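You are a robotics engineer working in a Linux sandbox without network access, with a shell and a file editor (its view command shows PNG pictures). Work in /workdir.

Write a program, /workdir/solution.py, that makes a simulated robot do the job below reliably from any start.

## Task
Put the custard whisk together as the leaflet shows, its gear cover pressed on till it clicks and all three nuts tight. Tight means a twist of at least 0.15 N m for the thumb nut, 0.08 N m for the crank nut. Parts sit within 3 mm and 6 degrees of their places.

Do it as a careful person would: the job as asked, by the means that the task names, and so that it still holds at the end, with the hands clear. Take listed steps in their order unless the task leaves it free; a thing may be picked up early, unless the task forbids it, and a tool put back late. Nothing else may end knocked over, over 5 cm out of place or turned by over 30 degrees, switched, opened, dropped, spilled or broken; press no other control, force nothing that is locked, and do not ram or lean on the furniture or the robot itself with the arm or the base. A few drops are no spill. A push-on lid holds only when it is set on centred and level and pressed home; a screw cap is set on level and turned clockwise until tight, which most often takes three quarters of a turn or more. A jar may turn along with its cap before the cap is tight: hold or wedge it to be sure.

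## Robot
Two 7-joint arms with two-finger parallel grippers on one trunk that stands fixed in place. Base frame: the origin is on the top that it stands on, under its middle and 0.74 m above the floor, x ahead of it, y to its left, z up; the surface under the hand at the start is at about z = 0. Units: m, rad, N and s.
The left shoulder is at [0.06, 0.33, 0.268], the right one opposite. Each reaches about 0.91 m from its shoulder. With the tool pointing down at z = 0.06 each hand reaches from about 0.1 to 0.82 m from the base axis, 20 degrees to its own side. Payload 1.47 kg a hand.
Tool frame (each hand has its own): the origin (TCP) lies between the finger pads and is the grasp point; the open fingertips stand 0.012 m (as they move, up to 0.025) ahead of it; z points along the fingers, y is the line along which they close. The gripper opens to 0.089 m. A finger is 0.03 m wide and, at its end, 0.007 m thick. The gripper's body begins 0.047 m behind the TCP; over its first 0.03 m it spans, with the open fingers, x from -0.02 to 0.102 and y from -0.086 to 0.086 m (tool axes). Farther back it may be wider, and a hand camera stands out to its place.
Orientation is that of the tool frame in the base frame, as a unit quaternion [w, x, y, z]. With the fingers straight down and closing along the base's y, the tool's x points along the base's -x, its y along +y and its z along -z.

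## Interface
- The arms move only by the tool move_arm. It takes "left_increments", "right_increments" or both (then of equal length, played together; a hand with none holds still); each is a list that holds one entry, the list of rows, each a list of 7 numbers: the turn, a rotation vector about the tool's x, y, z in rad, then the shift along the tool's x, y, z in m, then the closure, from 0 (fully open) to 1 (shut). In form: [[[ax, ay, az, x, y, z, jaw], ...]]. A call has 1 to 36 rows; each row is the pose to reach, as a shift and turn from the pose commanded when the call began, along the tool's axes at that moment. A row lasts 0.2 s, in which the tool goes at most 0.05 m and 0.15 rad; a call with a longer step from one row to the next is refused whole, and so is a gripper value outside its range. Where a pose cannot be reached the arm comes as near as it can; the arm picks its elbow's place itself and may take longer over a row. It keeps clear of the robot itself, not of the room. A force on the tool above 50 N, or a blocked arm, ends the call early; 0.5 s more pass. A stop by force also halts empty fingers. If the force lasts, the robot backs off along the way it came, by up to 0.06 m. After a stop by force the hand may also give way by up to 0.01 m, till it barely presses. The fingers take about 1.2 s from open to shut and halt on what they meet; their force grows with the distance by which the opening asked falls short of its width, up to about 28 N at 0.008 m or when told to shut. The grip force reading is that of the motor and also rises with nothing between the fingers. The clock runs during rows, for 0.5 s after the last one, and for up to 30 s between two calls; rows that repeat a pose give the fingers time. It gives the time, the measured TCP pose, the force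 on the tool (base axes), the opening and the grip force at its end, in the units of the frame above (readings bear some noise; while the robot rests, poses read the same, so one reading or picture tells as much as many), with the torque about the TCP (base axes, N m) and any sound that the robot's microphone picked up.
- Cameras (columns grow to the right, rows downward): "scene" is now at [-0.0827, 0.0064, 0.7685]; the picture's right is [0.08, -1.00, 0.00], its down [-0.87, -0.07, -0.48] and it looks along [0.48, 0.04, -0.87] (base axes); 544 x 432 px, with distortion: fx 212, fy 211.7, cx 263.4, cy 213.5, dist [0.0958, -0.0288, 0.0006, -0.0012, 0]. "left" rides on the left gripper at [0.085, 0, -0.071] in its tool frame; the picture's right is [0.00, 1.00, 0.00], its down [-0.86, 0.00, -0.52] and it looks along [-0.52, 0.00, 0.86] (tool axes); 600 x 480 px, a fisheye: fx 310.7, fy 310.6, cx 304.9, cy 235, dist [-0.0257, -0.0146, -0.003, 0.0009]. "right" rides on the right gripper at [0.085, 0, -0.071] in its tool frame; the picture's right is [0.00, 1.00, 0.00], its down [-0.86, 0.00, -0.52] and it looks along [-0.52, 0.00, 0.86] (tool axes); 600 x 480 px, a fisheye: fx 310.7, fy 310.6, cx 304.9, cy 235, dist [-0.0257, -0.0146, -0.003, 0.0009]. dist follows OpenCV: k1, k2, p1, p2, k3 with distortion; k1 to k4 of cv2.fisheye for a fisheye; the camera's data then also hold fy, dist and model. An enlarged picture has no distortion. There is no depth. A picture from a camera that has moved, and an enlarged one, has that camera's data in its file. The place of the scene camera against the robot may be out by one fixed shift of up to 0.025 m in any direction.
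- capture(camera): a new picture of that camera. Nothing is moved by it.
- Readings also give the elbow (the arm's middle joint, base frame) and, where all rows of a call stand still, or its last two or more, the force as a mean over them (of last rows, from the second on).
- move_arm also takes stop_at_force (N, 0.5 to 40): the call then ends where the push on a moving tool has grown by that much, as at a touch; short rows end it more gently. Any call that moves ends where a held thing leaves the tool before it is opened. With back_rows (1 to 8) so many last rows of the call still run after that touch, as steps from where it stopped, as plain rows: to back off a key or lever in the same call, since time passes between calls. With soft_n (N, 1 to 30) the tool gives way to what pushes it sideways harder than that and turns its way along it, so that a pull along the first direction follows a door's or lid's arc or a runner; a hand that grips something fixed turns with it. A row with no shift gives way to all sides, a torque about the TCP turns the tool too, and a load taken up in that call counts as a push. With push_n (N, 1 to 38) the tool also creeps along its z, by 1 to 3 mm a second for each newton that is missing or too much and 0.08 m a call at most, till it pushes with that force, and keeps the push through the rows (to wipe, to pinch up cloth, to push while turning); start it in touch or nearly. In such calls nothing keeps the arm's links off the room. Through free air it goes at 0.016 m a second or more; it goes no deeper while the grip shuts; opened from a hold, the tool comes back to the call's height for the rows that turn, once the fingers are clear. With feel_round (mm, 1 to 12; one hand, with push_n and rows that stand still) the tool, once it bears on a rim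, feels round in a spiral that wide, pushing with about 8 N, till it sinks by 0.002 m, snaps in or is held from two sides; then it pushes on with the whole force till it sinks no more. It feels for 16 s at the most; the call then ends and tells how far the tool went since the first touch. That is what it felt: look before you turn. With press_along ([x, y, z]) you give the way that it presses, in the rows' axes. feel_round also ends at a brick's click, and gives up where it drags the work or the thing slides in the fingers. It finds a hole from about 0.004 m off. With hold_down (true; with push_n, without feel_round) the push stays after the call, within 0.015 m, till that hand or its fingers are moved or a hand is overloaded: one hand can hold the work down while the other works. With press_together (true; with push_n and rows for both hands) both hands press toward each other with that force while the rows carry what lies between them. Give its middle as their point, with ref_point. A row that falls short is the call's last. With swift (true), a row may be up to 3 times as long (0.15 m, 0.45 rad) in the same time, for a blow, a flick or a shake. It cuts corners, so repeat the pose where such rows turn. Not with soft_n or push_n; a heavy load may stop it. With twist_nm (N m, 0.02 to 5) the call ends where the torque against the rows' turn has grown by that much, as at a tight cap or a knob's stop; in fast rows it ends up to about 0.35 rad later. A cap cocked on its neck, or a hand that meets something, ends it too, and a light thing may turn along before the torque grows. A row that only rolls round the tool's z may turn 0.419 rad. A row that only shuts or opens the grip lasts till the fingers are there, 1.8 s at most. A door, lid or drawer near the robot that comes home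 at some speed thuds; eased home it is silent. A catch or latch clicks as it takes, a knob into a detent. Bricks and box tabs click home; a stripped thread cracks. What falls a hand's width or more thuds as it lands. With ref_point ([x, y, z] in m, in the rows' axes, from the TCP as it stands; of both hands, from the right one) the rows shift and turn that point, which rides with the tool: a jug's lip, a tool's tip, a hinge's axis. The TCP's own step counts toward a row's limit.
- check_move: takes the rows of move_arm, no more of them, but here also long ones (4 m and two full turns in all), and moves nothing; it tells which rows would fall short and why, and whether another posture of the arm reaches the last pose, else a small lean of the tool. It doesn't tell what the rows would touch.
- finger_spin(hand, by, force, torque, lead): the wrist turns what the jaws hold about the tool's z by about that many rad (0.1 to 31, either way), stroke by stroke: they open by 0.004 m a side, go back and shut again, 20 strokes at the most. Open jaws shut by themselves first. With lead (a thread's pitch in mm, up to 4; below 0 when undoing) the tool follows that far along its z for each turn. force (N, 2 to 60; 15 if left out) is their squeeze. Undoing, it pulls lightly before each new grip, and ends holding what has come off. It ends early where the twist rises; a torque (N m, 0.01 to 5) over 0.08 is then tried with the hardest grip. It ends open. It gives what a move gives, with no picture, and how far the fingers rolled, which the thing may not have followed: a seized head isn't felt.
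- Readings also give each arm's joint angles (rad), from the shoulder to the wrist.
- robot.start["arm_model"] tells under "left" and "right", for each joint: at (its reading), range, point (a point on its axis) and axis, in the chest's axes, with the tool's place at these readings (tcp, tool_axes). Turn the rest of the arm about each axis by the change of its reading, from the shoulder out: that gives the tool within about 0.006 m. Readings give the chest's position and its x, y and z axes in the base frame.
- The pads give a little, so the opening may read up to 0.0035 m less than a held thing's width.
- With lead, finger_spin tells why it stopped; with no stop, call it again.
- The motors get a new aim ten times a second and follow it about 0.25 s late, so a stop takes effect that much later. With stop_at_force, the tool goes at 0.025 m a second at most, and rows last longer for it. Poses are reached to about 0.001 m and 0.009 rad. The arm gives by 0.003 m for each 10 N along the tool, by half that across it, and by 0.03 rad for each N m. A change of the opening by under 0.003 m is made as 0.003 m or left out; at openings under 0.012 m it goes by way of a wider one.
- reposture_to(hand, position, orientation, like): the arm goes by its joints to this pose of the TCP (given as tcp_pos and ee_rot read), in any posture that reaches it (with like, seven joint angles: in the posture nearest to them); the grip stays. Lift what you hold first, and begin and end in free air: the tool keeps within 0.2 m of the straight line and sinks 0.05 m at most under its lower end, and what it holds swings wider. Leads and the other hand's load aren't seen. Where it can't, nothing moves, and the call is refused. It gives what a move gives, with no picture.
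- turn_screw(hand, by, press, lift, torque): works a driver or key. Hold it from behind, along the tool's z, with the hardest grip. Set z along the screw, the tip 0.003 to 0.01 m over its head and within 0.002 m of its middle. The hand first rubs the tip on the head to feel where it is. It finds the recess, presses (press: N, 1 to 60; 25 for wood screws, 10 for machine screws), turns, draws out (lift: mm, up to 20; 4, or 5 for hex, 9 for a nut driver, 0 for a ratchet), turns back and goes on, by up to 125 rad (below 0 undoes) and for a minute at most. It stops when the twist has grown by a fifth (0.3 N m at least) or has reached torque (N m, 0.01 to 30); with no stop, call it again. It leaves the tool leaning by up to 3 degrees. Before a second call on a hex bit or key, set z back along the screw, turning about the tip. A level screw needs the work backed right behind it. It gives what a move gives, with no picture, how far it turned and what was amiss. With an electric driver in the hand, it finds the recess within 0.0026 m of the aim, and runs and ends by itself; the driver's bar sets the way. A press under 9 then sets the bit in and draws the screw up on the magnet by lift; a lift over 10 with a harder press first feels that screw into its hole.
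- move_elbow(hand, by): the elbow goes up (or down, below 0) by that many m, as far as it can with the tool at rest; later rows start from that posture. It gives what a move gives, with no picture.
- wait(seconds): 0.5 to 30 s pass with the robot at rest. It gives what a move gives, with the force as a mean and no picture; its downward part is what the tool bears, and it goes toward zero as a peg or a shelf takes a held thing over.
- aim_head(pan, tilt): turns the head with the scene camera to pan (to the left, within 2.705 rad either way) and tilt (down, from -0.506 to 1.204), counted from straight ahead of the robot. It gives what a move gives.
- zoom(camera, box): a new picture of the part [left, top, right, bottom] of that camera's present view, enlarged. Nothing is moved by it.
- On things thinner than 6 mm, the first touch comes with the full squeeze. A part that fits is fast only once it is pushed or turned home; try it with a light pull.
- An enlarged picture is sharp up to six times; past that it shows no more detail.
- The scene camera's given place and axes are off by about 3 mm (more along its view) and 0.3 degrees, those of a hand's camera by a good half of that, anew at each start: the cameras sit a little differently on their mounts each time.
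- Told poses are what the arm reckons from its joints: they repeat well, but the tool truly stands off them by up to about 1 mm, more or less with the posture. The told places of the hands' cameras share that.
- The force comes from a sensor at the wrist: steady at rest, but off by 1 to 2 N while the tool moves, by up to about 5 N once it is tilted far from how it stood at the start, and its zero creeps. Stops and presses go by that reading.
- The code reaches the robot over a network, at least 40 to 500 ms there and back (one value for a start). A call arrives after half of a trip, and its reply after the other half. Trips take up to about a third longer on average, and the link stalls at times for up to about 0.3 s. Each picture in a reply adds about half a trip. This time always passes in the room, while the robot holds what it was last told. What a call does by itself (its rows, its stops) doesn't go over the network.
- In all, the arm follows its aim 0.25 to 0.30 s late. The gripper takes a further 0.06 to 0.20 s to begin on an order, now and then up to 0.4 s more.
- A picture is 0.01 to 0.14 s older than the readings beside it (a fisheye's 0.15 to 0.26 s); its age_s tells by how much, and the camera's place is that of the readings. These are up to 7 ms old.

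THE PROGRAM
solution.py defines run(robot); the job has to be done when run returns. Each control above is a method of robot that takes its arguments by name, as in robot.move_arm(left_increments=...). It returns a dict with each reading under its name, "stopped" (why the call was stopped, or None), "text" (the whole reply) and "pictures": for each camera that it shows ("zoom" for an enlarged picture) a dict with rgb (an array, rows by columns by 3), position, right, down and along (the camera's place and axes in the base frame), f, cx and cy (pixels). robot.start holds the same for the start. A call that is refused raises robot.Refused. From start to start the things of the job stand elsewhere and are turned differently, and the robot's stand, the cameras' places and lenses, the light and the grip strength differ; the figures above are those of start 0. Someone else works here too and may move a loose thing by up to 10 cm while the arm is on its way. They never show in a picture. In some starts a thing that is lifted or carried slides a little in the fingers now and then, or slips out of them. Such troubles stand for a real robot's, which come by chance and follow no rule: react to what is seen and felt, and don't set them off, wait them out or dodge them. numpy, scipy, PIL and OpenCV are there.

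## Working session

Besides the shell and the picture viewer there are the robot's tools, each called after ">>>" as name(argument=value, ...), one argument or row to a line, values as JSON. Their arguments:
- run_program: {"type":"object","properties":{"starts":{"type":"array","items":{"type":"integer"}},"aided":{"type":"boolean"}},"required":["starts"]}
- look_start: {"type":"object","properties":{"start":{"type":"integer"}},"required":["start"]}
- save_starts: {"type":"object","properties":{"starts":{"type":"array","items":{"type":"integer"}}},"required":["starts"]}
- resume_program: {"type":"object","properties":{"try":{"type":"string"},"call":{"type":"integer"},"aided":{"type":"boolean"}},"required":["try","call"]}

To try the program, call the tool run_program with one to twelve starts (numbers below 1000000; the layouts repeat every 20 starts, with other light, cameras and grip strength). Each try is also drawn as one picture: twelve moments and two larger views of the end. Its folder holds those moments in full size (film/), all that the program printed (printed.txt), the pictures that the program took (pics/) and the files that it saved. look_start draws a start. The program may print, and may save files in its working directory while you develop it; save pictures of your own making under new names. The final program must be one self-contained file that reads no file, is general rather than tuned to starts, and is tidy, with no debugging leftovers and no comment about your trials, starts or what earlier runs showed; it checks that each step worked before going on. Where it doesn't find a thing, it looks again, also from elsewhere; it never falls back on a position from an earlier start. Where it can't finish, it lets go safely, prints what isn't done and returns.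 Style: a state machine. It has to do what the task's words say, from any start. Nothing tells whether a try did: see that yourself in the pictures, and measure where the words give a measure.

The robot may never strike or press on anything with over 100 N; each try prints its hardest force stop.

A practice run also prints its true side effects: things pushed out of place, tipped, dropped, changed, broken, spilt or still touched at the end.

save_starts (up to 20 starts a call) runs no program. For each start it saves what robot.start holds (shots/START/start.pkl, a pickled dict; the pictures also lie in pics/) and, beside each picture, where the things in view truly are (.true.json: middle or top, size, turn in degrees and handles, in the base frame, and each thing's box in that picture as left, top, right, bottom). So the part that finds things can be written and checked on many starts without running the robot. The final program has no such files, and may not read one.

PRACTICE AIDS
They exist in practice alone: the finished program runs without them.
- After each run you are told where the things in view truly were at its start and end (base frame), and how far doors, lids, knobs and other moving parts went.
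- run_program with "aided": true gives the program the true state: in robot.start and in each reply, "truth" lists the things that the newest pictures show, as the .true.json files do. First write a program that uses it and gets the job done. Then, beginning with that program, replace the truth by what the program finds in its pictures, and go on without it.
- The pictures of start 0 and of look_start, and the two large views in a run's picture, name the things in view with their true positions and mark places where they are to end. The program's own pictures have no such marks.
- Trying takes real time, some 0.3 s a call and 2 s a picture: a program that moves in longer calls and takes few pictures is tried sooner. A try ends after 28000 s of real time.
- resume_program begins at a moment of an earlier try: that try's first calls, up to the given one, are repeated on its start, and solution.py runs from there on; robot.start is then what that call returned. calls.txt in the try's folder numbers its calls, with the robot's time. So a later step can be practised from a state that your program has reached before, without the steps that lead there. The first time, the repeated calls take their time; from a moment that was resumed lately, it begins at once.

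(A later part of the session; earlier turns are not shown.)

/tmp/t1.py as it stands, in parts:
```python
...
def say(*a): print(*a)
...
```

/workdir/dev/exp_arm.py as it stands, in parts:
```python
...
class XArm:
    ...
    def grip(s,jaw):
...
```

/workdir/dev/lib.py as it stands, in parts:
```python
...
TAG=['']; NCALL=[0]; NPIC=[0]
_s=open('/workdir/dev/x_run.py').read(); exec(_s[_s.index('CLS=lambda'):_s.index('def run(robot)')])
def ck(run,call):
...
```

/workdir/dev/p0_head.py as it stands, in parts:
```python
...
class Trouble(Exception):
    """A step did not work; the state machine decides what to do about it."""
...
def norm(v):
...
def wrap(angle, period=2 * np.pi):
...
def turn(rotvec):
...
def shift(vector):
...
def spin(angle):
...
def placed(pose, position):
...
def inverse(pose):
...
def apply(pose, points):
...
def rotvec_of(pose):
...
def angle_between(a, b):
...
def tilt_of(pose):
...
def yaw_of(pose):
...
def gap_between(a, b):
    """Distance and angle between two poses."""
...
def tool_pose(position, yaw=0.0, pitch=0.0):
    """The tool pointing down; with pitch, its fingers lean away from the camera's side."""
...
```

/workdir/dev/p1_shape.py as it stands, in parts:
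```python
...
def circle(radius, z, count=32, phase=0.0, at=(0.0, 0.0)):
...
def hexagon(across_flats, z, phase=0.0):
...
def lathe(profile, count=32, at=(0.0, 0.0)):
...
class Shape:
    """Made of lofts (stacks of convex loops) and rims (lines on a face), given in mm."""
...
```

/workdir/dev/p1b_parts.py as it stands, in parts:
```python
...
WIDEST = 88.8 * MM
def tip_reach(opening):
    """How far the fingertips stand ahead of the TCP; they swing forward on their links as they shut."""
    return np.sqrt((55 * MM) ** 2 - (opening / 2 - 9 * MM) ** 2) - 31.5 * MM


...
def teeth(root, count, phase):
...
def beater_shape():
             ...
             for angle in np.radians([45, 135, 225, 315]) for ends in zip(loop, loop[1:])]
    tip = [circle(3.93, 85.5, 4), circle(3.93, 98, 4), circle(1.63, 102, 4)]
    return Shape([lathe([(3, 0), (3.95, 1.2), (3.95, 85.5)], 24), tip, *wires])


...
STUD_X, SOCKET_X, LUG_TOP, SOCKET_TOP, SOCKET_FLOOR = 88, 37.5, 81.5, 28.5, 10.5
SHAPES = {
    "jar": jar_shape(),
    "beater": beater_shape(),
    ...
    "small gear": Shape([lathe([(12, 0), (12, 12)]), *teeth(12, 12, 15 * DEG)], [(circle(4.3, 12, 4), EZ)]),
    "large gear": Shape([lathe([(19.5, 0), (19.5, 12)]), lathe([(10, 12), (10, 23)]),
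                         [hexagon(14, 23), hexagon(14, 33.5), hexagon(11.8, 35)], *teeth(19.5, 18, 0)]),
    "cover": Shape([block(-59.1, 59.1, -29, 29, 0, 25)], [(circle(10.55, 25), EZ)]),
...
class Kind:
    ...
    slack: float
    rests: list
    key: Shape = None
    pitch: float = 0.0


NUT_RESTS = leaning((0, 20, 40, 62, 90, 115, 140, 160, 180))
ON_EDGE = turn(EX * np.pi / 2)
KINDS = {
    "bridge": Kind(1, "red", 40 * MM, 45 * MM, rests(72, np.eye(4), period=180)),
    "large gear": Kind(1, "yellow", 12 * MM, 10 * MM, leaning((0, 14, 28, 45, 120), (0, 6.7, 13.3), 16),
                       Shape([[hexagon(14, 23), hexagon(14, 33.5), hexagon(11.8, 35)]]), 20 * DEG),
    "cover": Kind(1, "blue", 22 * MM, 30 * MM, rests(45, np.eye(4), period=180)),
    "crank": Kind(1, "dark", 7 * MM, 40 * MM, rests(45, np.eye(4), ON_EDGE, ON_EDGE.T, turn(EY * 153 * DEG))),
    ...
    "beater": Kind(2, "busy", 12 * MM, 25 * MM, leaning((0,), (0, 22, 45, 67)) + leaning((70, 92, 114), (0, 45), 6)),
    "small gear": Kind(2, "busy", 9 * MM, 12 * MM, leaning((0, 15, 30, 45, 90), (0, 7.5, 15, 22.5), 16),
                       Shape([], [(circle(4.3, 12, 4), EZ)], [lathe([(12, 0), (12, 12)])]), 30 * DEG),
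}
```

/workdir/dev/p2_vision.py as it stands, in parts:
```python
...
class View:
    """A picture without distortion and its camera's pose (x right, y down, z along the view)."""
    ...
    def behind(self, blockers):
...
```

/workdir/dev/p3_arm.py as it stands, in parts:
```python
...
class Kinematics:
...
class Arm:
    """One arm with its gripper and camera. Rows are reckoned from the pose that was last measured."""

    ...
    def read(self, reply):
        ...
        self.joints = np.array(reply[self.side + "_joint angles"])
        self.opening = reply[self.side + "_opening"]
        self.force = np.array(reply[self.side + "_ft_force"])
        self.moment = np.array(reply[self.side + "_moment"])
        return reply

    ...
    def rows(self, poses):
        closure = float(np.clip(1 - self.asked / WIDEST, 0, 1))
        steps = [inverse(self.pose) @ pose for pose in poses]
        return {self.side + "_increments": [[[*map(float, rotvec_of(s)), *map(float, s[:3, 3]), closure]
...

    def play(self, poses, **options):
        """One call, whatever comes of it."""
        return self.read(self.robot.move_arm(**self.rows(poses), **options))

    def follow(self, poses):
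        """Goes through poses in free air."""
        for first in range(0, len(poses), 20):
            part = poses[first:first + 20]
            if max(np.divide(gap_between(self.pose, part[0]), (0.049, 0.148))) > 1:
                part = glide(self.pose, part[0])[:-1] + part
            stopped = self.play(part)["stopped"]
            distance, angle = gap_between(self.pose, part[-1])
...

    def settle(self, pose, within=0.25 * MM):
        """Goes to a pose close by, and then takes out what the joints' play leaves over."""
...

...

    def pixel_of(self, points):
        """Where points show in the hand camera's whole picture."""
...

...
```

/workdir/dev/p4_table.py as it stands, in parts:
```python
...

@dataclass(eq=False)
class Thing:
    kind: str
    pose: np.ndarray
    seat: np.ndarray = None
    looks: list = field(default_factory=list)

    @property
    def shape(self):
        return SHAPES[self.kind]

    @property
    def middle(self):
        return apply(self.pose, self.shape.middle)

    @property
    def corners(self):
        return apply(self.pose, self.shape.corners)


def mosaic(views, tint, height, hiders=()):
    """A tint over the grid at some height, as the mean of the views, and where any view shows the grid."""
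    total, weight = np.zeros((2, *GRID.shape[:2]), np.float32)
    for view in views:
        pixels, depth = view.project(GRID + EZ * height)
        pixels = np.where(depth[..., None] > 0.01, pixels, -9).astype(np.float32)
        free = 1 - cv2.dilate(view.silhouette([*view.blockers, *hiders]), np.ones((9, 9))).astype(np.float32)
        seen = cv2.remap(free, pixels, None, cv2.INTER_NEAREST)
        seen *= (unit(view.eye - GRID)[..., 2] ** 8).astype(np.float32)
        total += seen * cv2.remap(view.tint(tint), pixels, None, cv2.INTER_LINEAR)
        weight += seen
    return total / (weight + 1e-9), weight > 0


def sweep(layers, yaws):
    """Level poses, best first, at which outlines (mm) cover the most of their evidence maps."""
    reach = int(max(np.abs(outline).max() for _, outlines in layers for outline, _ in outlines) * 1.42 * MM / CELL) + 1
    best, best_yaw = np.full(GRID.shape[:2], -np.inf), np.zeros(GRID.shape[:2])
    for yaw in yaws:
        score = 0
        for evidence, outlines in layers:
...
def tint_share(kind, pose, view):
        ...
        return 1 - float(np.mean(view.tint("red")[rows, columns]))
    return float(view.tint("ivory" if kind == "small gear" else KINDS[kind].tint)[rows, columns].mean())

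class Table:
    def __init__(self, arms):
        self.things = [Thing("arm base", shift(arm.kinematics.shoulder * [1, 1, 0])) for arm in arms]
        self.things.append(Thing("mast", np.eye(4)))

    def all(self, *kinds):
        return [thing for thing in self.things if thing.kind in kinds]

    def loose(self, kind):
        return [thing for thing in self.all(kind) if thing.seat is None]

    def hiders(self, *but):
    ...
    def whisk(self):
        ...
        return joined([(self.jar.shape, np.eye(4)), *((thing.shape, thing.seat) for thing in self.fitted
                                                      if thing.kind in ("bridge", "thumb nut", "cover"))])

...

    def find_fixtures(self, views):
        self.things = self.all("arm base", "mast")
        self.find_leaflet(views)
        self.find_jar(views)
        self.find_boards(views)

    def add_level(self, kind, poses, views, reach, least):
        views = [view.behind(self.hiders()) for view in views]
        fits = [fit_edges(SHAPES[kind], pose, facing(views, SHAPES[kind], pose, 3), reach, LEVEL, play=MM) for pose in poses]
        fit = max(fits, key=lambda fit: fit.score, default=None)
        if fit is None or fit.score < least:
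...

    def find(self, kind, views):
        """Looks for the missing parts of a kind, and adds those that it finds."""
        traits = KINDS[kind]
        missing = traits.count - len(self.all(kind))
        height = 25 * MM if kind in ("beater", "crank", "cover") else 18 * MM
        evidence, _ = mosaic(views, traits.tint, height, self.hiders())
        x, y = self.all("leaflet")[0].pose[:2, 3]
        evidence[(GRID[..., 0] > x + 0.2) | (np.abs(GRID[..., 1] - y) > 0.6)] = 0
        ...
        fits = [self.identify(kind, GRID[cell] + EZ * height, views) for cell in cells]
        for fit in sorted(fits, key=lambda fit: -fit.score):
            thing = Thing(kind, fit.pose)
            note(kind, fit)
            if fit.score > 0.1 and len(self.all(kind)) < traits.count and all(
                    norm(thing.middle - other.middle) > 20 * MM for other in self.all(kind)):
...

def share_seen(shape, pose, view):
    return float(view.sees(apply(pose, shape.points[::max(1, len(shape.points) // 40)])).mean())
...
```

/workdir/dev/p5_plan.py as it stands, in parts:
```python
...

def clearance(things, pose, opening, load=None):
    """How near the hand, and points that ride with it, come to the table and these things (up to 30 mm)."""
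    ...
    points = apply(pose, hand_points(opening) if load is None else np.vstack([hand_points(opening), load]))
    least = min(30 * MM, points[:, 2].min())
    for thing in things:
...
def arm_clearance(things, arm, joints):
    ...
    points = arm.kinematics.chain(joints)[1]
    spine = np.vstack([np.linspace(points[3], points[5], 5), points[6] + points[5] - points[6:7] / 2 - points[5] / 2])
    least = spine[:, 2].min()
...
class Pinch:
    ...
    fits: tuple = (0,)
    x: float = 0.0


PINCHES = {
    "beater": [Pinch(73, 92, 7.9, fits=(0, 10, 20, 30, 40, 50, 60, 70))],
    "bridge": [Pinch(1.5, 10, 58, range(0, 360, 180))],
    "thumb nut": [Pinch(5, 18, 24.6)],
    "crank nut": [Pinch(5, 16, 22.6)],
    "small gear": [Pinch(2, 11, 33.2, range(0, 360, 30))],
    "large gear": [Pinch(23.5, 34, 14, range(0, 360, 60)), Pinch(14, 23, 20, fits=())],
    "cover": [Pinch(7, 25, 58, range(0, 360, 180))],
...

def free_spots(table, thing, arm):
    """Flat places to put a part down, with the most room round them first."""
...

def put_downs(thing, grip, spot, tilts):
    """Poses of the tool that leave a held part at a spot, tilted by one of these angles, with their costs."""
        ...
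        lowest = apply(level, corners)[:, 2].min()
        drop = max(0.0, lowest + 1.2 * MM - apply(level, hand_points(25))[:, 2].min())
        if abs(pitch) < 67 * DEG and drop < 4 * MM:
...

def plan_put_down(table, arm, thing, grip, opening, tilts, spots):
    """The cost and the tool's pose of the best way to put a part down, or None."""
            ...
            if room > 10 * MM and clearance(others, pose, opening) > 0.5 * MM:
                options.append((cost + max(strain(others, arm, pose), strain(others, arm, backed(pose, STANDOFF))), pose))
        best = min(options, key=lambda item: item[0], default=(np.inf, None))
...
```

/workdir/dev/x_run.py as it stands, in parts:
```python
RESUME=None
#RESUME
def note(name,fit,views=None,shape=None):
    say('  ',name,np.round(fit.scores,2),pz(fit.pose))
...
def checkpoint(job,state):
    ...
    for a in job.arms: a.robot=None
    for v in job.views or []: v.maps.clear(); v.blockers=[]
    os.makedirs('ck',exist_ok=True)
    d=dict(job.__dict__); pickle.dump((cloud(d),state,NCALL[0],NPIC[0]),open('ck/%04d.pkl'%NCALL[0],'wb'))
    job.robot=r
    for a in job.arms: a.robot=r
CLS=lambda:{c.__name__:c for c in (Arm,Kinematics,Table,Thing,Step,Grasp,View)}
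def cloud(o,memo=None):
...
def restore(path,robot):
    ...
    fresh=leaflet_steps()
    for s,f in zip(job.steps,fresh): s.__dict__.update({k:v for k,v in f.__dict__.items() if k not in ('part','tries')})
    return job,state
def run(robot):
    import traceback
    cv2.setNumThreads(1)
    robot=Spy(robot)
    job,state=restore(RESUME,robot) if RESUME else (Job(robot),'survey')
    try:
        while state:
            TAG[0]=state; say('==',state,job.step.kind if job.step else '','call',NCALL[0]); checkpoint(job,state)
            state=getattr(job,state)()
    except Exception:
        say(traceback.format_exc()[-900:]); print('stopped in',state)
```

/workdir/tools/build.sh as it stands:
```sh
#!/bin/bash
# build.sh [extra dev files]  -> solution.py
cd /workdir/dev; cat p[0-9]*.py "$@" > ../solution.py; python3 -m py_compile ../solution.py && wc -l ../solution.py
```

View /workdir/v/a.png

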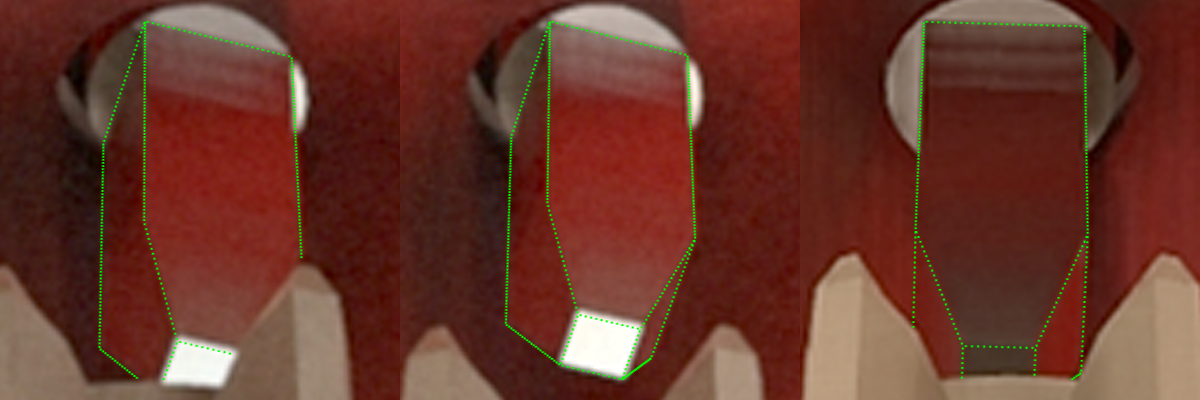

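```bash
cd /workdir/dev && python3 - <<'E'
def sub(f,a,b,c=1):
    s=open(f).read(); assert a in s,(f,a); open(f,'w').write(s.replace(a,b,c))
def cut(f,a,b,new):
    s=open(f).read(); i=s.index(a); j=s.index(b,i) if b else len(s); open(f,'w').write(s[:i]+new+s[j:])
sub('p1b_parts.py','- 31.5 * MM','- 30.7 * MM')
cut('p1b_parts.py','''    rests: list
    key''','NUT_RESTS =','''    rests: list


''')
sub('p1b_parts.py','''(0, 6.7, 13.3), 16),
                       Shape([[hexagon(14, 23), hexagon(14, 33.5), hexagon(11.8, 35)]]), 20 * DEG),''','(0, 6.7, 13.3), 16)),')
sub('p1b_parts.py','''(0, 7.5, 15, 22.5), 16),
                       Shape([], [(circle(4.3, 12, 4), EZ)], [lathe([(12, 0), (12, 12)])]), 30 * DEG),
}
''','''(0, 7.5, 15, 22.5), 16)),
}
KEYS = {
    "beater": Shape([SQUARE_TIP], spacing=0.2),
    "small gear": Shape([], [(circle(4.3, 12, 4), EZ)], [lathe([(12, 0), (12, 12)])], spacing=0.2),
    "large gear": Shape([HEX_HEAD], hidden=[lathe([(4, 35), (4, 44)])], spacing=0.3),
}
''')
sub('p1b_parts.py','''    tip = [circle(3.93, 85.5, 4), circle(3.93, 98, 4), circle(1.63, 102, 4)]
''','')
sub('p1b_parts.py','24), tip, *wires])','24), SQUARE_TIP, *wires])')
sub('p1b_parts.py','''SHAPES = {
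''','''SQUARE_TIP = [circle(3.93, 85.5, 4), circle(3.93, 98, 4), circle(1.63, 102, 4)]
HEX_HEAD = [hexagon(14, 23), hexagon(14, 33.5), hexagon(11.8, 35)]
SHAPES = {
''')
sub('p1b_parts.py','''lathe([(10, 12), (10, 23)]),
                         [hexagon(14, 23), hexagon(14, 33.5), hexagon(11.8, 35)], *teeth(19.5, 18, 0)]),''','lathe([(10, 12), (10, 23)]), HEX_HEAD, *teeth(19.5, 18, 0)]),')
# ---- arm
sub('p3_arm.py','''"""One arm with its gripper and camera. Rows are reckoned from the pose that was last measured."""''','''"""One arm with its gripper and camera; aim is its commanded pose, as nearly as that can be told."""''')
sub('p3_arm.py','''        self.ee''' if False else '''        self.opening = reply[self.side + "_opening"]
''','''        self.opening = reply[self.side + "_opening"]
        self.aim = self.pose
''')
sub('p3_arm.py','steps = [inverse(self.pose) @ pose for pose in poses]','steps = [inverse(self.aim) @ pose for pose in poses]')
cut('p3_arm.py','    def play(self','    def follow(self, poses):','''    def play(self, poses, **options):
        """One call, whatever comes of it."""
        if max(np.divide(gap_between(self.aim, poses[0]), (0.049, 0.148))) > 1:
            poses = glide(self.aim, poses[0])[:-1] + poses
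        reply = self.read(self.robot.move_arm(**self.rows(poses[:36]), **options))
        if not reply["stopped"] and "push_n" not in options and gap_between(self.pose, poses[-1])[0] < 2.5 * MM:
            self.aim = placed(self.pose, 0.7 * poses[-1][:3, 3] + 0.3 * self.place)
        return reply

''')
sub('p3_arm.py','''            if max(np.divide(gap_between(self.pose, part[0]), (0.049, 0.148))) > 1:
                part = glide(self.pose, part[0])[:-1] + part
''','')
cut('p3_arm.py','    def settle(','    def pixel_of','''    def settle(self, pose, within=0.8 * MM):
        """Goes to a pose close by, and once more if the joints' play has left it too far off."""
        self.follow(glide(self.aim, pose, 0.015) + [pose])
        if gap_between(self.pose, pose)[0] > within:
            self.follow([pose, pose])

    def feel(self, pose, force, step=2 * MM):
        """Goes slowly to a pose close by, or till it touches. Tells how far short it stopped."""
        self.play(glide(self.aim, pose, max(step, gap_between(self.aim, pose)[0] / 32)) + [pose], stop_at_force=force)
        return gap_between(self.pose, pose)[0]

    def set_opening(self, width):
        self.asked = width
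        self.play([self.aim])

''')
sub('p3_arm.py','''        self.force = np.array(reply[self.side + "_ft_force"])
''','')
# ---- table
sub('p4_table.py','''def share_seen(''','''def keyed(kind, pose, view, turns, play=0.3 * MM):
    """The fit of a part's square or hexagon, from whichever of these turns (degrees) suits the view best."""
    return max((fit_edges(KEYS[kind], pose @ spin(angle * DEG), [view], 3 * play, (play, (0.1 * DEG, 0.1 * DEG, 3 * DEG)),
                          pose[:3, :3], 0.01 * MM, 200) for angle in turns), key=lambda fit: fit.score)


def phased(kind, pose, view):
    """A gear looks the same turned by a tooth, but for its key: the pose turned so that this fits too."""
    pitch = {"small gear": 30, "large gear": 20}.get(kind)
    if pitch is None:
        return pose
    turned = rotvec_of(inverse(pose) @ keyed(kind, pose, view, (0, pitch, -pitch)).pose)[2]
    return pose @ spin(round(turned / DEG / pitch) * pitch * DEG)


def share_seen(''')
cut('p5_plan.py','@dataclass\nclass Grasp:','def free_spots','''@dataclass
class Grasp:
    """The tool's pose in the part's frame before the fingers shut, and the part's in the tool's after."""
    pose: np.ndarray
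    grip: np.ndarray
    width: float
    opening: float
    cost: float


STANDOFF, RELEASE = 40 * MM, 9 * MM


def aims(thing, fitting):
    """Cost, pinch, tool's pose on the line of contact, and skew for each way to come at a part as it lies.

    With a skew, the part turns into line on the table as the fingers shut."""
    up = thing.pose[2, :3]
    for pinch in PINCHES[thing.kind]:
        yaws = np.radians(pinch.yaws) if pinch.yaws else np.arctan2(up[1], up[0]) + np.arange(24) * 15 * DEG
        pitches = {sign * pitch for pitch in (pinch.fits if fitting else range(0, 181, 10)) for sign in (1, -1)}
        skews = (0, 12 * DEG, -12 * DEG) if abs(up[2]) < 0.6 or len(yaws) == 2 else (0,)
        for yaw, pitch in itertools.product(yaws, np.radians(sorted(pitches))):
            aim = tool_pose(pinch.line.mean(0), yaw, pitch)
            lean, slope = angle_between(up, -aim[:3, 2]), abs(np.arcsin(up @ aim[:3, 1]))
            if lean < 52 * DEG and slope < (8 * DEG if pitch and pinch.yaws is None else 30 * DEG):
                yield from ((lean + 2 * slope + 6 * abs(skew), pinch, aim, skew) for skew in skews)


def roomy_grasp(others, thing, pinch, aim, skew):
    """The grasp that goes as deep and opens as wide as there is room for, or None."""
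    width, line = pinch.width * MM, pinch.line
    skewed = shift(aim[:3, 3]) @ turn(thing.pose[2, :3] * skew) @ shift(-aim[:3, 3])
    deepest = norm(line[-1] - line[0]) / 2 * abs(aim[2, 2]) + 5 * MM * abs(aim[2, 0])
    for depth in np.arange(deepest, -4 * MM, -MM):
        held = backed(aim, tip_reach(width) - depth)
        x, _, z = apply(inverse(held), line).T
        contact = np.mean((np.abs(x) < 13 * MM) & (z < tip_reach(width) - 1.5 * MM))
        pose = thing.pose @ skewed @ held
        if contact < 0.45:
            return None
        if clearance(others, pose, width) > FLOOR_GAP:
            break
    standing = [other for other in others if other.kind != "board"]
    for spare in (18 * MM, 12 * MM, 7 * MM):
        beside = min(clearance(standing, backed(pose, back), width + spare, floor=False) for back in (0, 0.02, STANDOFF))
        if beside > 2.5 * MM and clearance([*others, thing], pose, width + spare) > 0.8 * MM:
            cost = 1.5 * (1 - contact) + 30 * (18 * MM - spare) + 4 * MM / beside
            return Grasp(skewed @ held, inverse(held), width, width + spare, cost)
    return None


def best_pick(table, arms, thing, fitting, sequel):
    """The arm and grasp that best take a part, counting sequel(arm, grasp), the cost of what follows."""
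    others = [other for other in table.things if other is not thing]
    options = []
    for (cost, pinch, aim, skew), arm in itertools.product(aims(thing, fitting), arms):
        pose = thing.pose @ aim
        outward = (pose[:3, 3] - arm.kinematics.shoulder) * [1, 1, 0]
        if norm(outward) < 0.68:
            cost += 2 * norm(outward) + 0.15 * angle_between(outward, pose[:3, 0])
            options.append((cost, arm, pinch, aim, skew))
    found, sequels = [], {}
    for cost, arm, pinch, aim, skew in sorted(options, key=lambda option: option[0])[:400]:
        grasp = roomy_grasp(others, thing, pinch, aim, skew)
        if grasp:
            cost += grasp.cost + max(strain(others, arm, backed(thing.pose @ grasp.pose, back)) for back in (0, STANDOFF))
        if grasp and cost < np.inf:
            key = arm, grasp.grip[:3, 0 if pinch.yaws else 2:].round(4).tobytes()
            if key not in sequels:
                sequels[key] = sequel(arm, grasp)
            if sequels[key] < np.inf:
                found.append((cost + sequels[key], arm, grasp))
        if len(found) == 12 or found and len(sequels) >= 10:
            break
    return min(found, key=lambda option: option[0])[1:] if found else None


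''')
sub('p5_plan.py','''    x: float = 0.0

''','''    x: float = 0.0

    @property
    def line(self):
        return np.linspace([self.x, 0, self.low], [self.x, 0, self.high], 12) * MM

''')
sub('p5_plan.py','def clearance(things, pose, opening, load=None):','FLOOR_GAP = 2 * MM\n\n\ndef clearance(things, pose, opening, load=None, floor=True):')
sub('p5_plan.py','least = min(30 * MM, points[:, 2].min())','least = min(30 * MM, points[:, 2].min()) if floor else 30 * MM')
sub('p5_plan.py','drop = max(0.0, lowest + 1.2 * MM','drop = max(0.0, lowest + 0.8 * MM')
sub('p5_plan.py','Pinch(5, 18, 24.6)','Pinch(4.5, 18, 24.7)')
sub('p5_plan.py','Pinch(5, 16, 22.6)','Pinch(4.5, 16, 22.7)')
sub('p5_plan.py','''points[6] + points[5] - points[6:7] / 2 - points[5] / 2])''','(points[5] + points[6]) / 2])')
sub('p5_plan.py','''                options.append((cost + max(strain(others, arm, pose), strain(others, arm, backed(pose, STANDOFF))), pose))''',
'''                cost += max(strain(others, arm, pose), strain(others, arm, backed(pose, STANDOFF)))
                options.append((cost + retake_cost(beside, arm, thing, pose @ grip), pose))''')
sub('p5_plan.py','''def plan_put_down(''','''def retake_cost(things, arm, thing, pose):
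    """How awkward a part would be to take again: from above, or leaning over its head if it lies."""
    up = pose[:3, 2]
    point, lying = apply(pose, PINCHES[thing.kind][-1].line.mean(0)), abs(up[2]) < 0.6
    toward = np.arctan2(up[1], up[0]) if lying else yaw_of(pose)
    tools = [backed(tool_pose(point, toward + yaw, sign * lying * 25 * DEG), 28 * MM) for yaw, sign in ((0, -1), (np.pi, 1))]
    return min(5.0, *(strain(things, arm, tool) + 10 * MM / max(clearance(things, tool, 45 * MM, floor=False), 1e-6)
                      for tool in tools))


def plan_put_down(''')
E
cat > p6_job.py <<'E'
# ---------------------------------------------------------------------------------------------
# The leaflet's steps, and the state machine that goes through them
# ---------------------------------------------------------------------------------------------

@dataclass(eq=False)
class Step:
    """A part's seat in the jar's frame and the way to it (mm).

    entry: the height over the seat at which the part meets its peg or socket. gap: the room above that which
    lets the camera see both. catch: the height at which it rests before it is screwed or pressed home.
    period: the turn (degrees) after which it fits again. twist: what a nut is tightened to (N m)."""
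    kind: str
    x: float
    z: float
    entry: float
    gap: float
    period: int
    catch: float = 0.0
    twist: float = 0.0
    part: Thing = None
    setbacks: int = 0

    def seats(self, base=None):
        base = shift([self.x * MM, 0, self.z * MM]) if base is None else base
        return [base @ spin(yaw * DEG) for yaw in range(0, 360, self.period)]

    @property
    def hover(self):
        return (self.entry + self.gap) * MM


def leaflet_steps():
    return [*(Step("beater", side * SOCKET_X, SOCKET_FLOOR, 18, 6, 15) for side in (-1, 1)),
            Step("bridge", 0, LUG_TOP, 31, 6, 180),
            *(Step("thumb nut", side * STUD_X, 91.5, 13.5, 13, 15, 7, 0.22) for side in (-1, 1)),
            *(Step("small gear", side * SOCKET_X, 95.5, 17, 22, 90) for side in (-1, 1)),
            Step("large gear", 0, 95.5, 48.3, 29, 60),
            Step("cover", 0, 91.5, 52.3, 6, 180, 4),
            Step("crank", 0, 118.5, 25.3, 14, 180),
            Step("crank nut", 0, 130.5, 13.3, 13, 15, 7, 0.13)]


STATIONS = {"left": (0.25, 0.43, 0.60), "right": (-0.12, -0.30, -0.48)}
MOST_SETBACKS = 9


def station(arm, y, again=0):
    """A pose to look over the table from; each further search looks from elsewhere."""
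    x, z, lean = ((0.33, 0.30, -15), (0.40, 0.24, -22), (0.29, 0.26, -5))[again % 3]
    return tool_pose([x, y, z], 90 * DEG if arm.side == "left" else -90 * DEG, lean * DEG)


class Job:
    """Each state is a method that returns the next state's name, or raises Trouble."""

    def __init__(self, robot):
        self.robot = robot
        self.arms = [Arm(robot, side) for side in ("left", "right")]
        self.table = Table(self.arms)
        self.steps = leaflet_steps()
        self.step, self.arm = self.steps[0], self.arms[0]
        self.thing = self.grasp = self.seat = self.view = None
        self.fitting = False
        self.surveys = self.misses = 0

    def run(self):
        state = "survey"
        while state:
            state = self.advance(state)

    def advance(self, state):
        try:
            return getattr(self, state)()
        except (Trouble, self.robot.Refused) as trouble:
            print(f"{self.step.kind}, {state}: {trouble}")
            self.step.setbacks += 1
            if state == "finish":
                return "report"
            return "recover" if self.step.setbacks <= MOST_SETBACKS else "finish"

    # ----- moving about -----

    def use(self, arm):
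        """Makes this the working arm, with the other one out of its way."""
        for other in self.arms:
            if other is not arm:
                self.park(other)
        self.arm = arm

    def park(self, arm):
        pose = station(arm, STATIONS[arm.side][-1])
        if gap_between(arm.pose, pose)[0] > 20 * MM:
            travel(self.table, arm, pose)

    def go_to_see(self, thing, distance):
        """Takes a hand to where its camera sees a thing well, and not from where it looked before."""
        options, hiders = [], self.table.hiders(thing)
        for arm, yaw, pitch in itertools.product(self.arms, np.arange(12) * 30 * DEG, np.radians([10, -20, 35])):
            tool = backed(tool_pose(thing.middle, yaw, pitch), distance)
            if norm((tool[:3, 3] - arm.kinematics.shoulder)[:2]) < 0.68:
                view = View(arm.lens["rgb"], tool @ arm.mount, 200, (300, 240), hiders)
                cost = 5 * (1 - share_seen(thing.shape, thing.pose, view)) + abs(pitch - 10 * DEG)
                cost += 0.25 * gap_between(arm.pose, tool)[1] + 2 * norm(thing.middle - arm.kinematics.shoulder)
                cost += sum(max(0.0, 2 - 15 * norm(view.eye - eye)) for eye in thing.looks)
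                options.append((cost, arm, tool))
        options = [(cost + strain(self.table.things, arm, tool), arm, tool)
                   for cost, arm, tool in sorted(options, key=lambda option: option[0])[:40]
                   if clearance(self.table.things, tool, WIDEST) > 20 * MM]
        cost, arm, tool = min(options, key=lambda option: option[0], default=(np.inf, None, None))
        if cost == np.inf:
            raise Trouble("there is no place to look from")
        self.use(arm)
        arm.asked = WIDEST
        travel(self.table, arm, tool)

    def let_go(self, opening=None):
        arm = self.arm
        arm.set_opening(min(opening or self.grasp.width + RELEASE, WIDEST))
        arm.load = None
        clear = backed(arm.aim, 10 * MM)
        arm.follow(glide(arm.aim, clear, 4 * MM) + glide(clear, backed(clear, 50 * MM), 15 * MM))

    # ----- finding things -----

    def overview(self, arm, y):
        arm.asked = WIDEST
        travel(self.table, arm, station(arm, y, self.surveys))
        if arm.mount is arm.told_mount:
            arm.calibrate()
        return stitched(arm.picture([75, 30, 320, 275]), arm.picture([290, 30, 535, 275]))

    def survey(self):
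        """Looks over the whole table."""
        views = []
        for arm in self.arms:
            if views or self.surveys:
                self.use(arm)
            own = [self.overview(arm, y) for y in STATIONS[arm.side]]
            arm.white = table_colour(own)
            for view in own:
                view.white = arm.white
            views += own
        self.surveys += 1
        self.table.find_fixtures(views)
        for kind in KINDS:
            self.table.find(kind, views)
        return "choose"

    def choose(self):
        """Takes up the leaflet's next step."""
        steps = [step for step in self.steps if step.part is None]
        if not steps:
            return "finish"
        self.step, self.misses = steps[0], 0
        loose = self.table.loose(self.step.kind)
        if not loose:
            self.step.setbacks += 1
            return "survey" if self.step.setbacks <= MOST_SETBACKS else "finish"
        self.thing = min(loose, key=lambda thing: len(thing.looks) + tilt_of(thing.pose) / 2 - thing.score)
        return "look"

    def look(self):
        """Sees from close by whether the part is there and how it lies."""
        thing, table = self.thing, self.table
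        self.go_to_see(thing, 0.085 + 0.5 * thing.shape.radius)
        self.view = self.arm.picture_of(thing.corners, 14 * MM)
        thing.looks.append(self.view.eye)
        fit = max(table.identify(thing.kind, thing.middle, [self.view], thing),
                  table.measure(thing.kind, thing.pose, [self.view], 3 * MM, thing), key=lambda fit: fit.support)
        fit = table.measure(thing.kind, fit.pose, [self.view], 1.2 * MM, thing)
        note("look " + thing.kind, fit, [self.view])
        if fit.score < 0.2:
            return "search"
        thing.pose = phased(thing.kind, table.levelled(thing.kind, fit.pose), self.view)
        return "plan"

    def search(self):
        """The part is not where it was: looks round that place, before the whole table is gone over again."""
        thing, table = self.thing, self.table
        print(f"the {thing.kind} is not where it was")
        self.step.setbacks += 0.5
        table.forget(thing)
        self.go_to_see(Thing("board", shift(thing.middle * [1, 1, 0]) , looks=thing.looks), 0.2)
        view = self.arm.picture_of(thing.middle + circle(0.11 + thing.shape.radius, 0, 8))
        table.find(thing.kind, [view], 0.2)
        return "choose" if len(table.all(thing.kind)) == KINDS[thing.kind].count else "survey"

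    # ----- taking a part -----

    def mountings(self, arm, grip, width, seats):
        """The seats at which the arm can mount the part held like this, with their costs; best first."""
        others = [other for other in self.table.things if other is not self.thing]
        options = []
        for seat in seats:
            tool = self.table.jar.pose @ seat @ inverse(grip)
            room = clearance(others, raised(tool, 8 * MM), width + RELEASE)
            if room > 2 * MM and clearance(others, tool, width + RELEASE) > 0.3 * MM:
                cost = max(strain(others, arm, raised(tool, up)) for up in (0, self.step.hover))
                options.append((cost + 5 * MM / room + angle_between(tool[:3, 2], -EZ), seat))
        return sorted((option for option in options if option[0] < np.inf), key=lambda option: option[0])

    def resting_place(self, arm, grip, width):
        """Cost and tool's pose to put the part down: upright, or on its side if it cannot be turned so far."""
        thing, spots = self.thing, free_spots(self.table, self.thing, arm)
        lying = tilt_of(thing.pose) > (45 if thing.kind == "beater" else 125) * DEG
        return plan_put_down(self.table, arm, thing, grip, width + RELEASE, (np.pi / 2, -np.pi / 2) if lying else (0.0,), spots)

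    def plan(self):
        """Chooses a grasp that will do to mount the part, or else one to lay it down better."""
        def mounting_cost(arm, grasp):
            return min((cost for cost, _ in self.mountings(arm, grasp.grip, grasp.width, self.step.seats())), default=np.inf)

        def put_down_cost(arm, grasp):
            return (self.resting_place(arm, grasp.grip, grasp.width) or [np.inf])[0]

        for self.fitting, sequel in ((True, mounting_cost), (False, put_down_cost)):
            best = best_pick(self.table, self.arms, self.thing, self.fitting, sequel)
            if best:
                arm, self.grasp = best
                self.use(arm)
                say("plan", arm.side, "fitting", self.fitting, "cost %.2f open %.0f" % (self.grasp.cost, self.grasp.opening / MM), "pitch %.0f" % (np.arctan2(-self.grasp.grip[0, 2], -self.grasp.grip[2, 2]) / DEG), pz(self.thing.pose @ self.grasp.pose))
                return "pick"
        raise Trouble("it cannot be taken as it lies")

    def pick(self):
        arm, thing, grasp, table = self.arm, self.thing, self.grasp, self.table
        arm.asked = grasp.opening
        travel(table, arm, backed(thing.pose @ grasp.pose, STANDOFF))
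        view = arm.picture_of(thing.corners)
        fit = table.measure(thing.kind, thing.pose, [view], 3 * MM, thing)
        if fit.score < 0.15:
            note("pick " + thing.kind, fit, [view])
            return "search"
        fit = table.measure(thing.kind, fit.pose, [view, self.view], 1.2 * MM, thing)
        note("pick " + thing.kind, fit, [view])
        before, thing.pose = thing.pose, table.levelled(thing.kind, fit.pose)
        goal = thing.pose @ grasp.pose
        say("   moved %.1f mm %.1f deg" % tuple(np.divide(gap_between(before @ grasp.pose, goal), (MM, DEG))))
        if fit.score < 0.15 or gap_between(before @ grasp.pose, goal)[0] > 5 * MM:
            return "look"
        arm.settle(backed(goal, 22 * MM), 1.2 * MM)
        if arm.feel(goal, 6, 3 * MM) > 4 * MM:
            raise Trouble("the hand met something on its way down")
        arm.set_opening(0.0)
        if not -4.5 * MM < arm.opening - grasp.width < 2 * MM:
            raise Trouble("the fingers did not close on it as they should")
        arm.load, arm.grip = thing, grasp.grip
        clear = raised(arm.aim, 20 * MM)
        arm.follow(glide(arm.aim, clear, 5 * MM) + glide(clear, raised(clear, 25 * MM), 15 * MM))
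        self.check_hold()
        return "carry" if self.fitting else "put_down"

    def check_hold(self):
        if self.arm.opening < self.grasp.width - 5 * MM:
            raise Trouble("it slipped out of the fingers")

    def measure_grip(self, view):
        """Finds how the part sits in the fingers now; it may have slid or swung between the pads."""
        arm, thing, fits = self.arm, self.thing, []
        pads = shift(EZ * (tip_reach(self.grasp.width) - 8 * MM))
        for x, z, pitch in [(0, 0, 0), *itertools.product((0, 5, -5), (0, 5), (0, 12, -12))]:
            pose = arm.pose @ pads @ shift([x * MM, 0, z * MM]) @ turn(EY * pitch * DEG) @ inverse(pads) @ arm.grip
            for reach in (4 * MM, 1.2 * MM):
                fit = fit_edges(thing.shape, pose, [view], reach, ((3 * MM, 0.5 * MM, 2 * MM), (0.7 * DEG, 4 * DEG, 2 * DEG)),
                                arm.pose[:3, :3], 0.01 * MM)
                pose = fit.pose
            fits.append(fit)
            if fits[0].score > 0.33:
                break
        fit = max(fits, key=lambda fit: fit.score + 0.04 * (fit is fits[0]))
        note("held " + thing.kind, fit, [view], thing.shape)
        say("   grip change", len(fits), (inverse(arm.pose) @ fit.pose - self.grasp.grip)[:3, 3] / MM, rotvec_of(inverse(arm.pose) @ fit.pose @ inverse(self.grasp.grip)) / DEG)
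        if fit.score < 0.15:
            raise Trouble("it is not to be made out in the fingers")
        thing.pose = phased(thing.kind, fit.pose, view)
        arm.grip = inverse(arm.pose) @ thing.pose

    def put_down(self):
        arm, thing = self.arm, self.thing
        for hover in (40 * MM, 8 * MM):
            self.check_hold()
            place = self.resting_place(arm, arm.grip, self.grasp.width)
            if place is None:
                raise Trouble("there is no place to put it down")
            travel(self.table, arm, raised(place[1], hover))
            if hover > 10 * MM:
                tilted = thing.pose
                self.measure_grip(arm.picture_of(apply(arm.pose @ arm.grip, thing.shape.corners)))
                thing.pose = tilted
        arm.feel(raised(place[1], -2 * MM), 4, MM)
        thing.pose, thing.looks = arm.pose @ arm.grip, []
        self.let_go()
        self.step.setbacks += 0.5
        return "look"

    # ----- mounting it -----

    def goal(self):
        """The tool's pose at which the held part is in its seat."""
        return self.table.jar.pose @ self.seat @ inverse(self.arm.grip)

    def height(self):
        """How far the held part is over its seat (mm)."""
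        return (self.arm.pose[2, 3] - self.goal()[2, 3]) / MM

    def choose_seat(self, seats):
        options = self.mountings(self.arm, self.arm.grip, self.grasp.width, seats)
        if not options:
            raise Trouble("it cannot be mounted as it is held")
        self.seat = min(options, key=lambda option: option[0] + (0 if self.seat is None else gap_between(self.seat, option[1])[1]))[1]

    def measure_whisk(self, view):
        """Finds the jar anew by all that is mounted on it."""
        table, pose = self.table, self.table.jar.pose
        view = view.behind([(thing.shape, thing.pose) for thing in table.things
                            if thing is self.thing or thing.kind in ("small gear", "large gear", "crank")])
        shape = table.whisk()
        for reach in (4 * MM, 1.2 * MM):
            fit = fit_edges(shape, pose, [view], reach, ((4 * MM, 4 * MM, MM), (0.15 * DEG, 0.15 * DEG, 2 * DEG)),
                            play=0.01 * MM, most=2500)
            pose = fit.pose
        note("whisk", fit, [view], shape)
        if fit.score < 0.17:
            table.jar.score = 0.0
            raise Trouble("the jar is not where it was")
        table.move_jar(pose)

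    def measure_peg(self, view):
        """Turns the seat to suit the square or hexagon that the part goes onto."""
        step, table = self.step, self.table
        kind, period = {"small gear": ("beater", 90), "crank": ("large gear", 60)}[step.kind]
        peg = min(table.all(kind), key=lambda thing: norm((thing.pose - table.jar.pose @ self.seat)[:2, 3]))
        fit = keyed(kind, peg.pose, view.behind([(self.thing.shape, self.thing.pose)]), np.arange(-period / 2, period / 2, 7.5), 0.5 * MM)
        note("peg " + kind, fit, [view], KEYS[kind])
        found = inverse(table.jar.pose) @ fit.pose if fit.score > 0.3 else peg.seat
        base = shift([*((found + peg.seat)[:2, 3] / 2), step.z * MM]) @ spin(wrap(yaw_of(found), period * DEG))
        self.choose_seat(step.seats(base))

    def picture_over_seat(self, reach):
        arm, step = self.arm, self.step
        self.check_hold()
        peg = apply(self.table.jar.pose @ self.seat, circle(reach, 0.5 * step.entry * MM, 4))
        held = apply(arm.pose @ arm.grip, self.thing.shape.corners)
        view = arm.picture_of(np.vstack([held[held @ arm.pose[:3, 0] > arm.place @ arm.pose[:3, 0] - 45 * MM], peg]))
        self.measure_grip(view)
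        self.measure_whisk(view)
        return view

    def carry(self):
        """Brings the part high over its seat, and makes sure of the jar before going lower."""
        self.seat = None
        self.choose_seat(self.step.seats())
        top = max(thing.corners[:, 2].max() for thing in (self.table.jar, *self.table.fitted))
        travel(self.table, self.arm, raised(self.goal(), max(self.step.hover + 15 * MM, top + 8 * MM - self.step.z * MM)))
        self.picture_over_seat(0.06)
        return "align"

    def align(self):
        """Holds the part just over its seat, by a picture that shows both."""
        arm, step = self.arm, self.step
        for _ in range(3):
            self.choose_seat(step.seats(self.seat))
            travel(self.table, arm, raised(self.goal(), step.hover))
            view = self.picture_over_seat(0.03)
            if step.kind in ("small gear", "crank"):
                self.measure_peg(view)
            distance, angle = gap_between(arm.pose, raised(self.goal(), step.hover))
            say("   off by %.2f mm %.2f deg" % (distance / MM, angle / DEG), (raised(self.goal(), step.hover) - arm.pose)[:3, 3] / MM)
            if distance < 3 * MM and angle < 5 * DEG:
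                return "insert"
        raise Trouble("it does not stay in line with its seat")

    def is_down(self):
        say("   height %.1f" % self.height(), "lateral", (self.arm.pose - self.goal())[:2, 3] / MM)
        return self.height() < self.step.catch + 2

    def insert(self):
        arm, step = self.arm, self.step
        arm.settle(raised(self.goal(), (step.entry + 3) * MM), 0.7 * MM)
        arm.feel(raised(self.goal(), -3 * MM), 7)
        self.check_hold()
        if not self.is_down():
            TAG[0] = "stuck"; arm.picture_of(apply(arm.pose @ arm.grip, self.thing.shape.corners), 15 * MM)
            arm.play([arm.pose] * 3, push_n=10, feel_round=2.5, press_along=[*map(float, -arm.pose[2, :3])])
        if step.period in (60, 90) or step.kind == "crank":
            self.wiggle()
        if self.is_down():
            return "screw" if step.twist else "press" if step.catch else "square_up"
        self.misses += 1
        arm.feel(raised(arm.pose, step.hover - self.height() * MM), 15, 4 * MM)
        if self.misses % 3 == 0:
            raise Trouble("it does not go into its seat")
        return "align"

    def wiggle(self):
        """Tries a keyed part a little turned, to either side, till it goes down."""
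        arm, seat = self.arm, self.seat
        for angle in (6, -6, 12, -12):
            if self.is_down():
                return
            height = self.height() * MM
            self.seat = seat @ spin(angle * DEG)
            arm.follow([raised(arm.pose, 2 * MM), *[raised(self.goal(), height + 2 * MM)] * 2])
            arm.feel(raised(self.goal(), -3 * MM), 7)

    def square_up(self):
        """Turns a gear or the crank on its axle to stand as in the leaflet, so that the next gear meshes."""
        arm, step = self.arm, self.step
        if step.kind in ("small gear", "large gear", "crank"):
            before = self.seat
            self.choose_seat(step.seats(placed(np.eye(4), before[:3, 3])))
            turned = wrap(yaw_of(self.seat) - yaw_of(before))
            if abs(turned) > 2 * DEG:
                axis = self.table.jar.pose @ before
                start = raised(arm.pose, 0.5 * MM)
                arm.follow([axis @ spin(angle) @ inverse(axis) @ start for angle in np.linspace(0, turned, int(abs(turned) / 0.1) + 2)])
            for peg in self.table.fitted:
                if peg.kind in ("beater", "large gear") and norm((peg.seat - before)[:2, 3]) < 5 * MM:
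                    peg.seat = peg.seat @ spin(turned)
        return "release"

    def press(self):
        """Presses the cover home."""
        arm = self.arm
        for force in (15, 28):
            reply = arm.play([arm.pose] * 8, push_n=force)
            say("   height %.1f" % self.height(), reply.keys() - self.robot.start.keys())
            if "click" in reply["text"]:
                break
        return "release"

    def screw(self):
        """Runs a nut down its thread, from a grip that is in line with the stud, till it is tight."""
        arm, step = self.arm, self.step
        height = self.height() * MM
        arm.set_opening(self.grasp.width + RELEASE)
        arm.load = None
        self.seat = placed(spin(yaw_of(inverse(self.table.jar.pose) @ arm.pose @ self.grasp.grip)), self.seat[:3, 3])
        arm.grip = self.grasp.grip
        arm.settle(raised(self.goal(), height), 0.6 * MM)
        for _ in range(5):
            reply = arm.read(self.robot.finger_spin(hand=arm.side, by=SPIN_BY, lead=1.0, torque=step.twist))
            say("   height %.1f" % self.height(), reply["stopped"])
            if reply["stopped"] or SPIN_BY < 10:
                break
        self.seat = placed(spin(yaw_of(inverse(self.table.jar.pose) @ arm.pose @ arm.grip)), self.seat[:3, 3])
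        return "release"

    def release(self):
        self.let_go()
        self.thing.pose = self.table.jar.pose @ self.seat
        return "check"

    def check(self):
        """Makes sure by a picture that the part sits in its seat."""
        arm, thing, step, table = self.arm, self.thing, self.step, self.table
        view = arm.picture_of(thing.corners, 25 * MM)
        self.measure_whisk(view)
        seated = table.jar.pose @ self.seat
        view = view.behind(table.hiders(thing, *table.all("cover", "beater"), table.jar))
        fits = [fit_edges(thing.shape, raised(seated, height * MM), [view], 2 * MM, ((MM, MM, 3 * MM), 2 * DEG), play=0.01 * MM)
                for height in np.arange(0, step.entry + 1, 4)]
        fit = max(fits, key=lambda fit: fit.score + 0.03 * (fit is fits[0]))
        note("seated " + thing.kind, fit, [view], thing.shape)
        off = inverse(seated) @ fit.pose
        say("   sits", pz(off))
        if SPIN_BY > 10 or not step.twist:
            if fit.score < 0.15 or norm(off[:3, 3]) > 2.5 * MM or tilt_of(off) > 5 * DEG:
                thing.pose = fit.pose
                raise Trouble("it does not sit in its seat")
        step.part, thing.seat = thing, self.seat
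        table.move_jar(table.jar.pose)
        return "choose"

    # ----- when something goes wrong, and the end -----

    def recover(self):
        """Gets the hand clear, and goes on from what is sure."""
        arm, thing = self.arm, self.thing
        if arm.load and arm.opening > self.grasp.width - 5 * MM:
            arm.feel(raised(arm.pose, 40 * MM), 20, 8 * MM)
            return "put_down"
        if arm.load:
            thing.pose = placed(arm.pose @ arm.grip, arm.place * [1, 1, 0])
            arm.load = None
            return "search"
        if arm.asked == 0:
            arm.set_opening(max(self.grasp.opening, arm.opening + RELEASE))
        if arm.place[2] < 0.2:
            arm.feel(backed(arm.pose, 40 * MM), 20, 8 * MM)
        return "choose" if self.table.all("jar") and self.table.jar.score else "survey"

    def finish(self):
        for arm in self.arms:
            self.park(arm)
        return "report"

    def report(self):
        missing = [step.kind for step in self.steps if step.part is None]
        print("Not done: " + ", ".join(missing) if missing else "The whisk is together.")


SPIN_BY = 31


E
python3 - <<'E'
def sub(f,a,b,c=1):
    s=open(f).read(); assert a in s,(f,a); open(f,'w').write(s.replace(a,b,c))
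def cut(f,a,b,new):
    s=open(f).read(); i=s.index(a); j=s.index(b,i) if b else len(s); open(f,'w').write(s[:i]+new+s[j:])
sub('p4_table.py','''    seat: np.ndarray = None
''','''    score: float = 1.0
    seat: np.ndarray = None
''')
sub('p4_table.py','''        self.things.append(Thing("mast", np.eye(4)))
''','''        self.things.append(Thing("mast", np.eye(4)))
        self.gone = []

    def forget(self, thing):
        """A thing is not there after all; what looks like it at that place is to be doubted."""
        self.things.remove(thing)
        self.gone.append(thing)
''')
cut('p4_table.py','    def find_fixtures','    def add_level','''    def find_fixtures(self, views):
        if not self.all("leaflet"):
            self.find_leaflet(views)
        if not self.all("jar") or not self.jar.score:
            self.find_jar(views)
        if not self.all("block"):
            self.things = [thing for thing in self.things if thing.kind != "board"]
            self.find_boards(views)

''')
sub('p4_table.py','def find(self, kind, views):','def find(self, kind, views, least=0.1):')
sub('p4_table.py','''        missing = traits.count - len(self.all(kind))
''','''        missing = traits.count - len(self.all(kind))
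        if not missing:
            return
''')
sub('p4_table.py','''        for fit in sorted(fits, key=lambda fit: -fit.score):
            thing = Thing(kind, fit.pose)
            note(kind, fit)
            if fit.score > 0.1 and''','''        for fit in fits:
            fit.scores *= 0.7 ** sum(thing.kind == kind and norm(apply(fit.pose, thing.shape.middle) - thing.middle) < 25 * MM
                                     for thing in self.gone)
        for fit in sorted(fits, key=lambda fit: -fit.score):
            thing = Thing(kind, fit.pose, fit.score)
            note(kind, fit)
            if fit.score > least and''')
cut('x_run.py','def run(robot)',None,'''def run(robot):
    import traceback,builtins
    global SPIN_BY,print
    SPIN_BY=SPIN
    cv2.setNumThreads(1)
    robot=Spy(robot)
    def print(*a,**k):
        if 'file' in k: return builtins.print(*a,**k)
        say('!!!',*a); builtins.print(*a)
    job,state=restore(RESUME,robot) if RESUME else (Job(robot),'survey')
    try:
        while state:
            TAG[0]=state; say('==',state,job.step.kind if job.step else '','call',NCALL[0]); checkpoint(job,state)
            if STOP(job,state): print('dev stop'); break
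            state=job.advance(state)
    except Exception:
        say(traceback.format_exc()[-1200:]); print('crashed in',state)
''')
sub('x_run.py','RESUME=None\n#RESUME\n','RESUME=None; SPIN=31\nSTOP=lambda job,state: job.step.setbacks>3\n#OPTIONS\n')
sub('x_run.py',"    for v in job.views or []: v.maps.clear(); v.blockers=[]\n","    keep=(job.view.maps,job.view.blockers) if job.view else None\n    if keep: job.view.maps,job.view.blockers={},[]\n")
sub('x_run.py',"    job.robot=r\n","    job.robot=r\n    if keep: job.view.maps,job.view.blockers=keep\n")
sub('x_run.py',"('part','tries')","('part','setbacks')")
E
cd .. ; cat > tools/dev.sh <<'E'
#!/bin/bash
# dev.sh 'python options'  -> dev build of solution.py
cd /workdir; tools/build.sh shim.py x_run.py >/dev/null; python3 - "$1" <<'F'
import sys; s=open('solution.py').read(); open('solution.py','w').write(s.replace('#OPTIONS',sys.argv[1]))
F
python3 -m py_compile solution.py; wc -l solution.py
E
chmod +x tools/dev.sh; tools/dev.sh 'SPIN=1'; sed -i 's/^def say.*//' /tmp/t1.py; python3 /tmp/t1.py 007_start13 007_start19 007_start0 2>&1 | cut -c1-150
```

```text
1993 solution.py
007_start13
  beater [383.6 184.6  20.2] t92.0 y127.4 it cannot be taken as it lies
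     3.1s
Traceback (most recent call last):
  File "/tmp/t1.py", line 18, in <module>
    step.part=job.thing; job.thing.seat=step.seat(0); tb.move_jar(tb.jar.pose)
                                        ^^^^^^^^^
AttributeError: 'Step' object has no attribute 'seat'. Did you mean: 'seats'?
```

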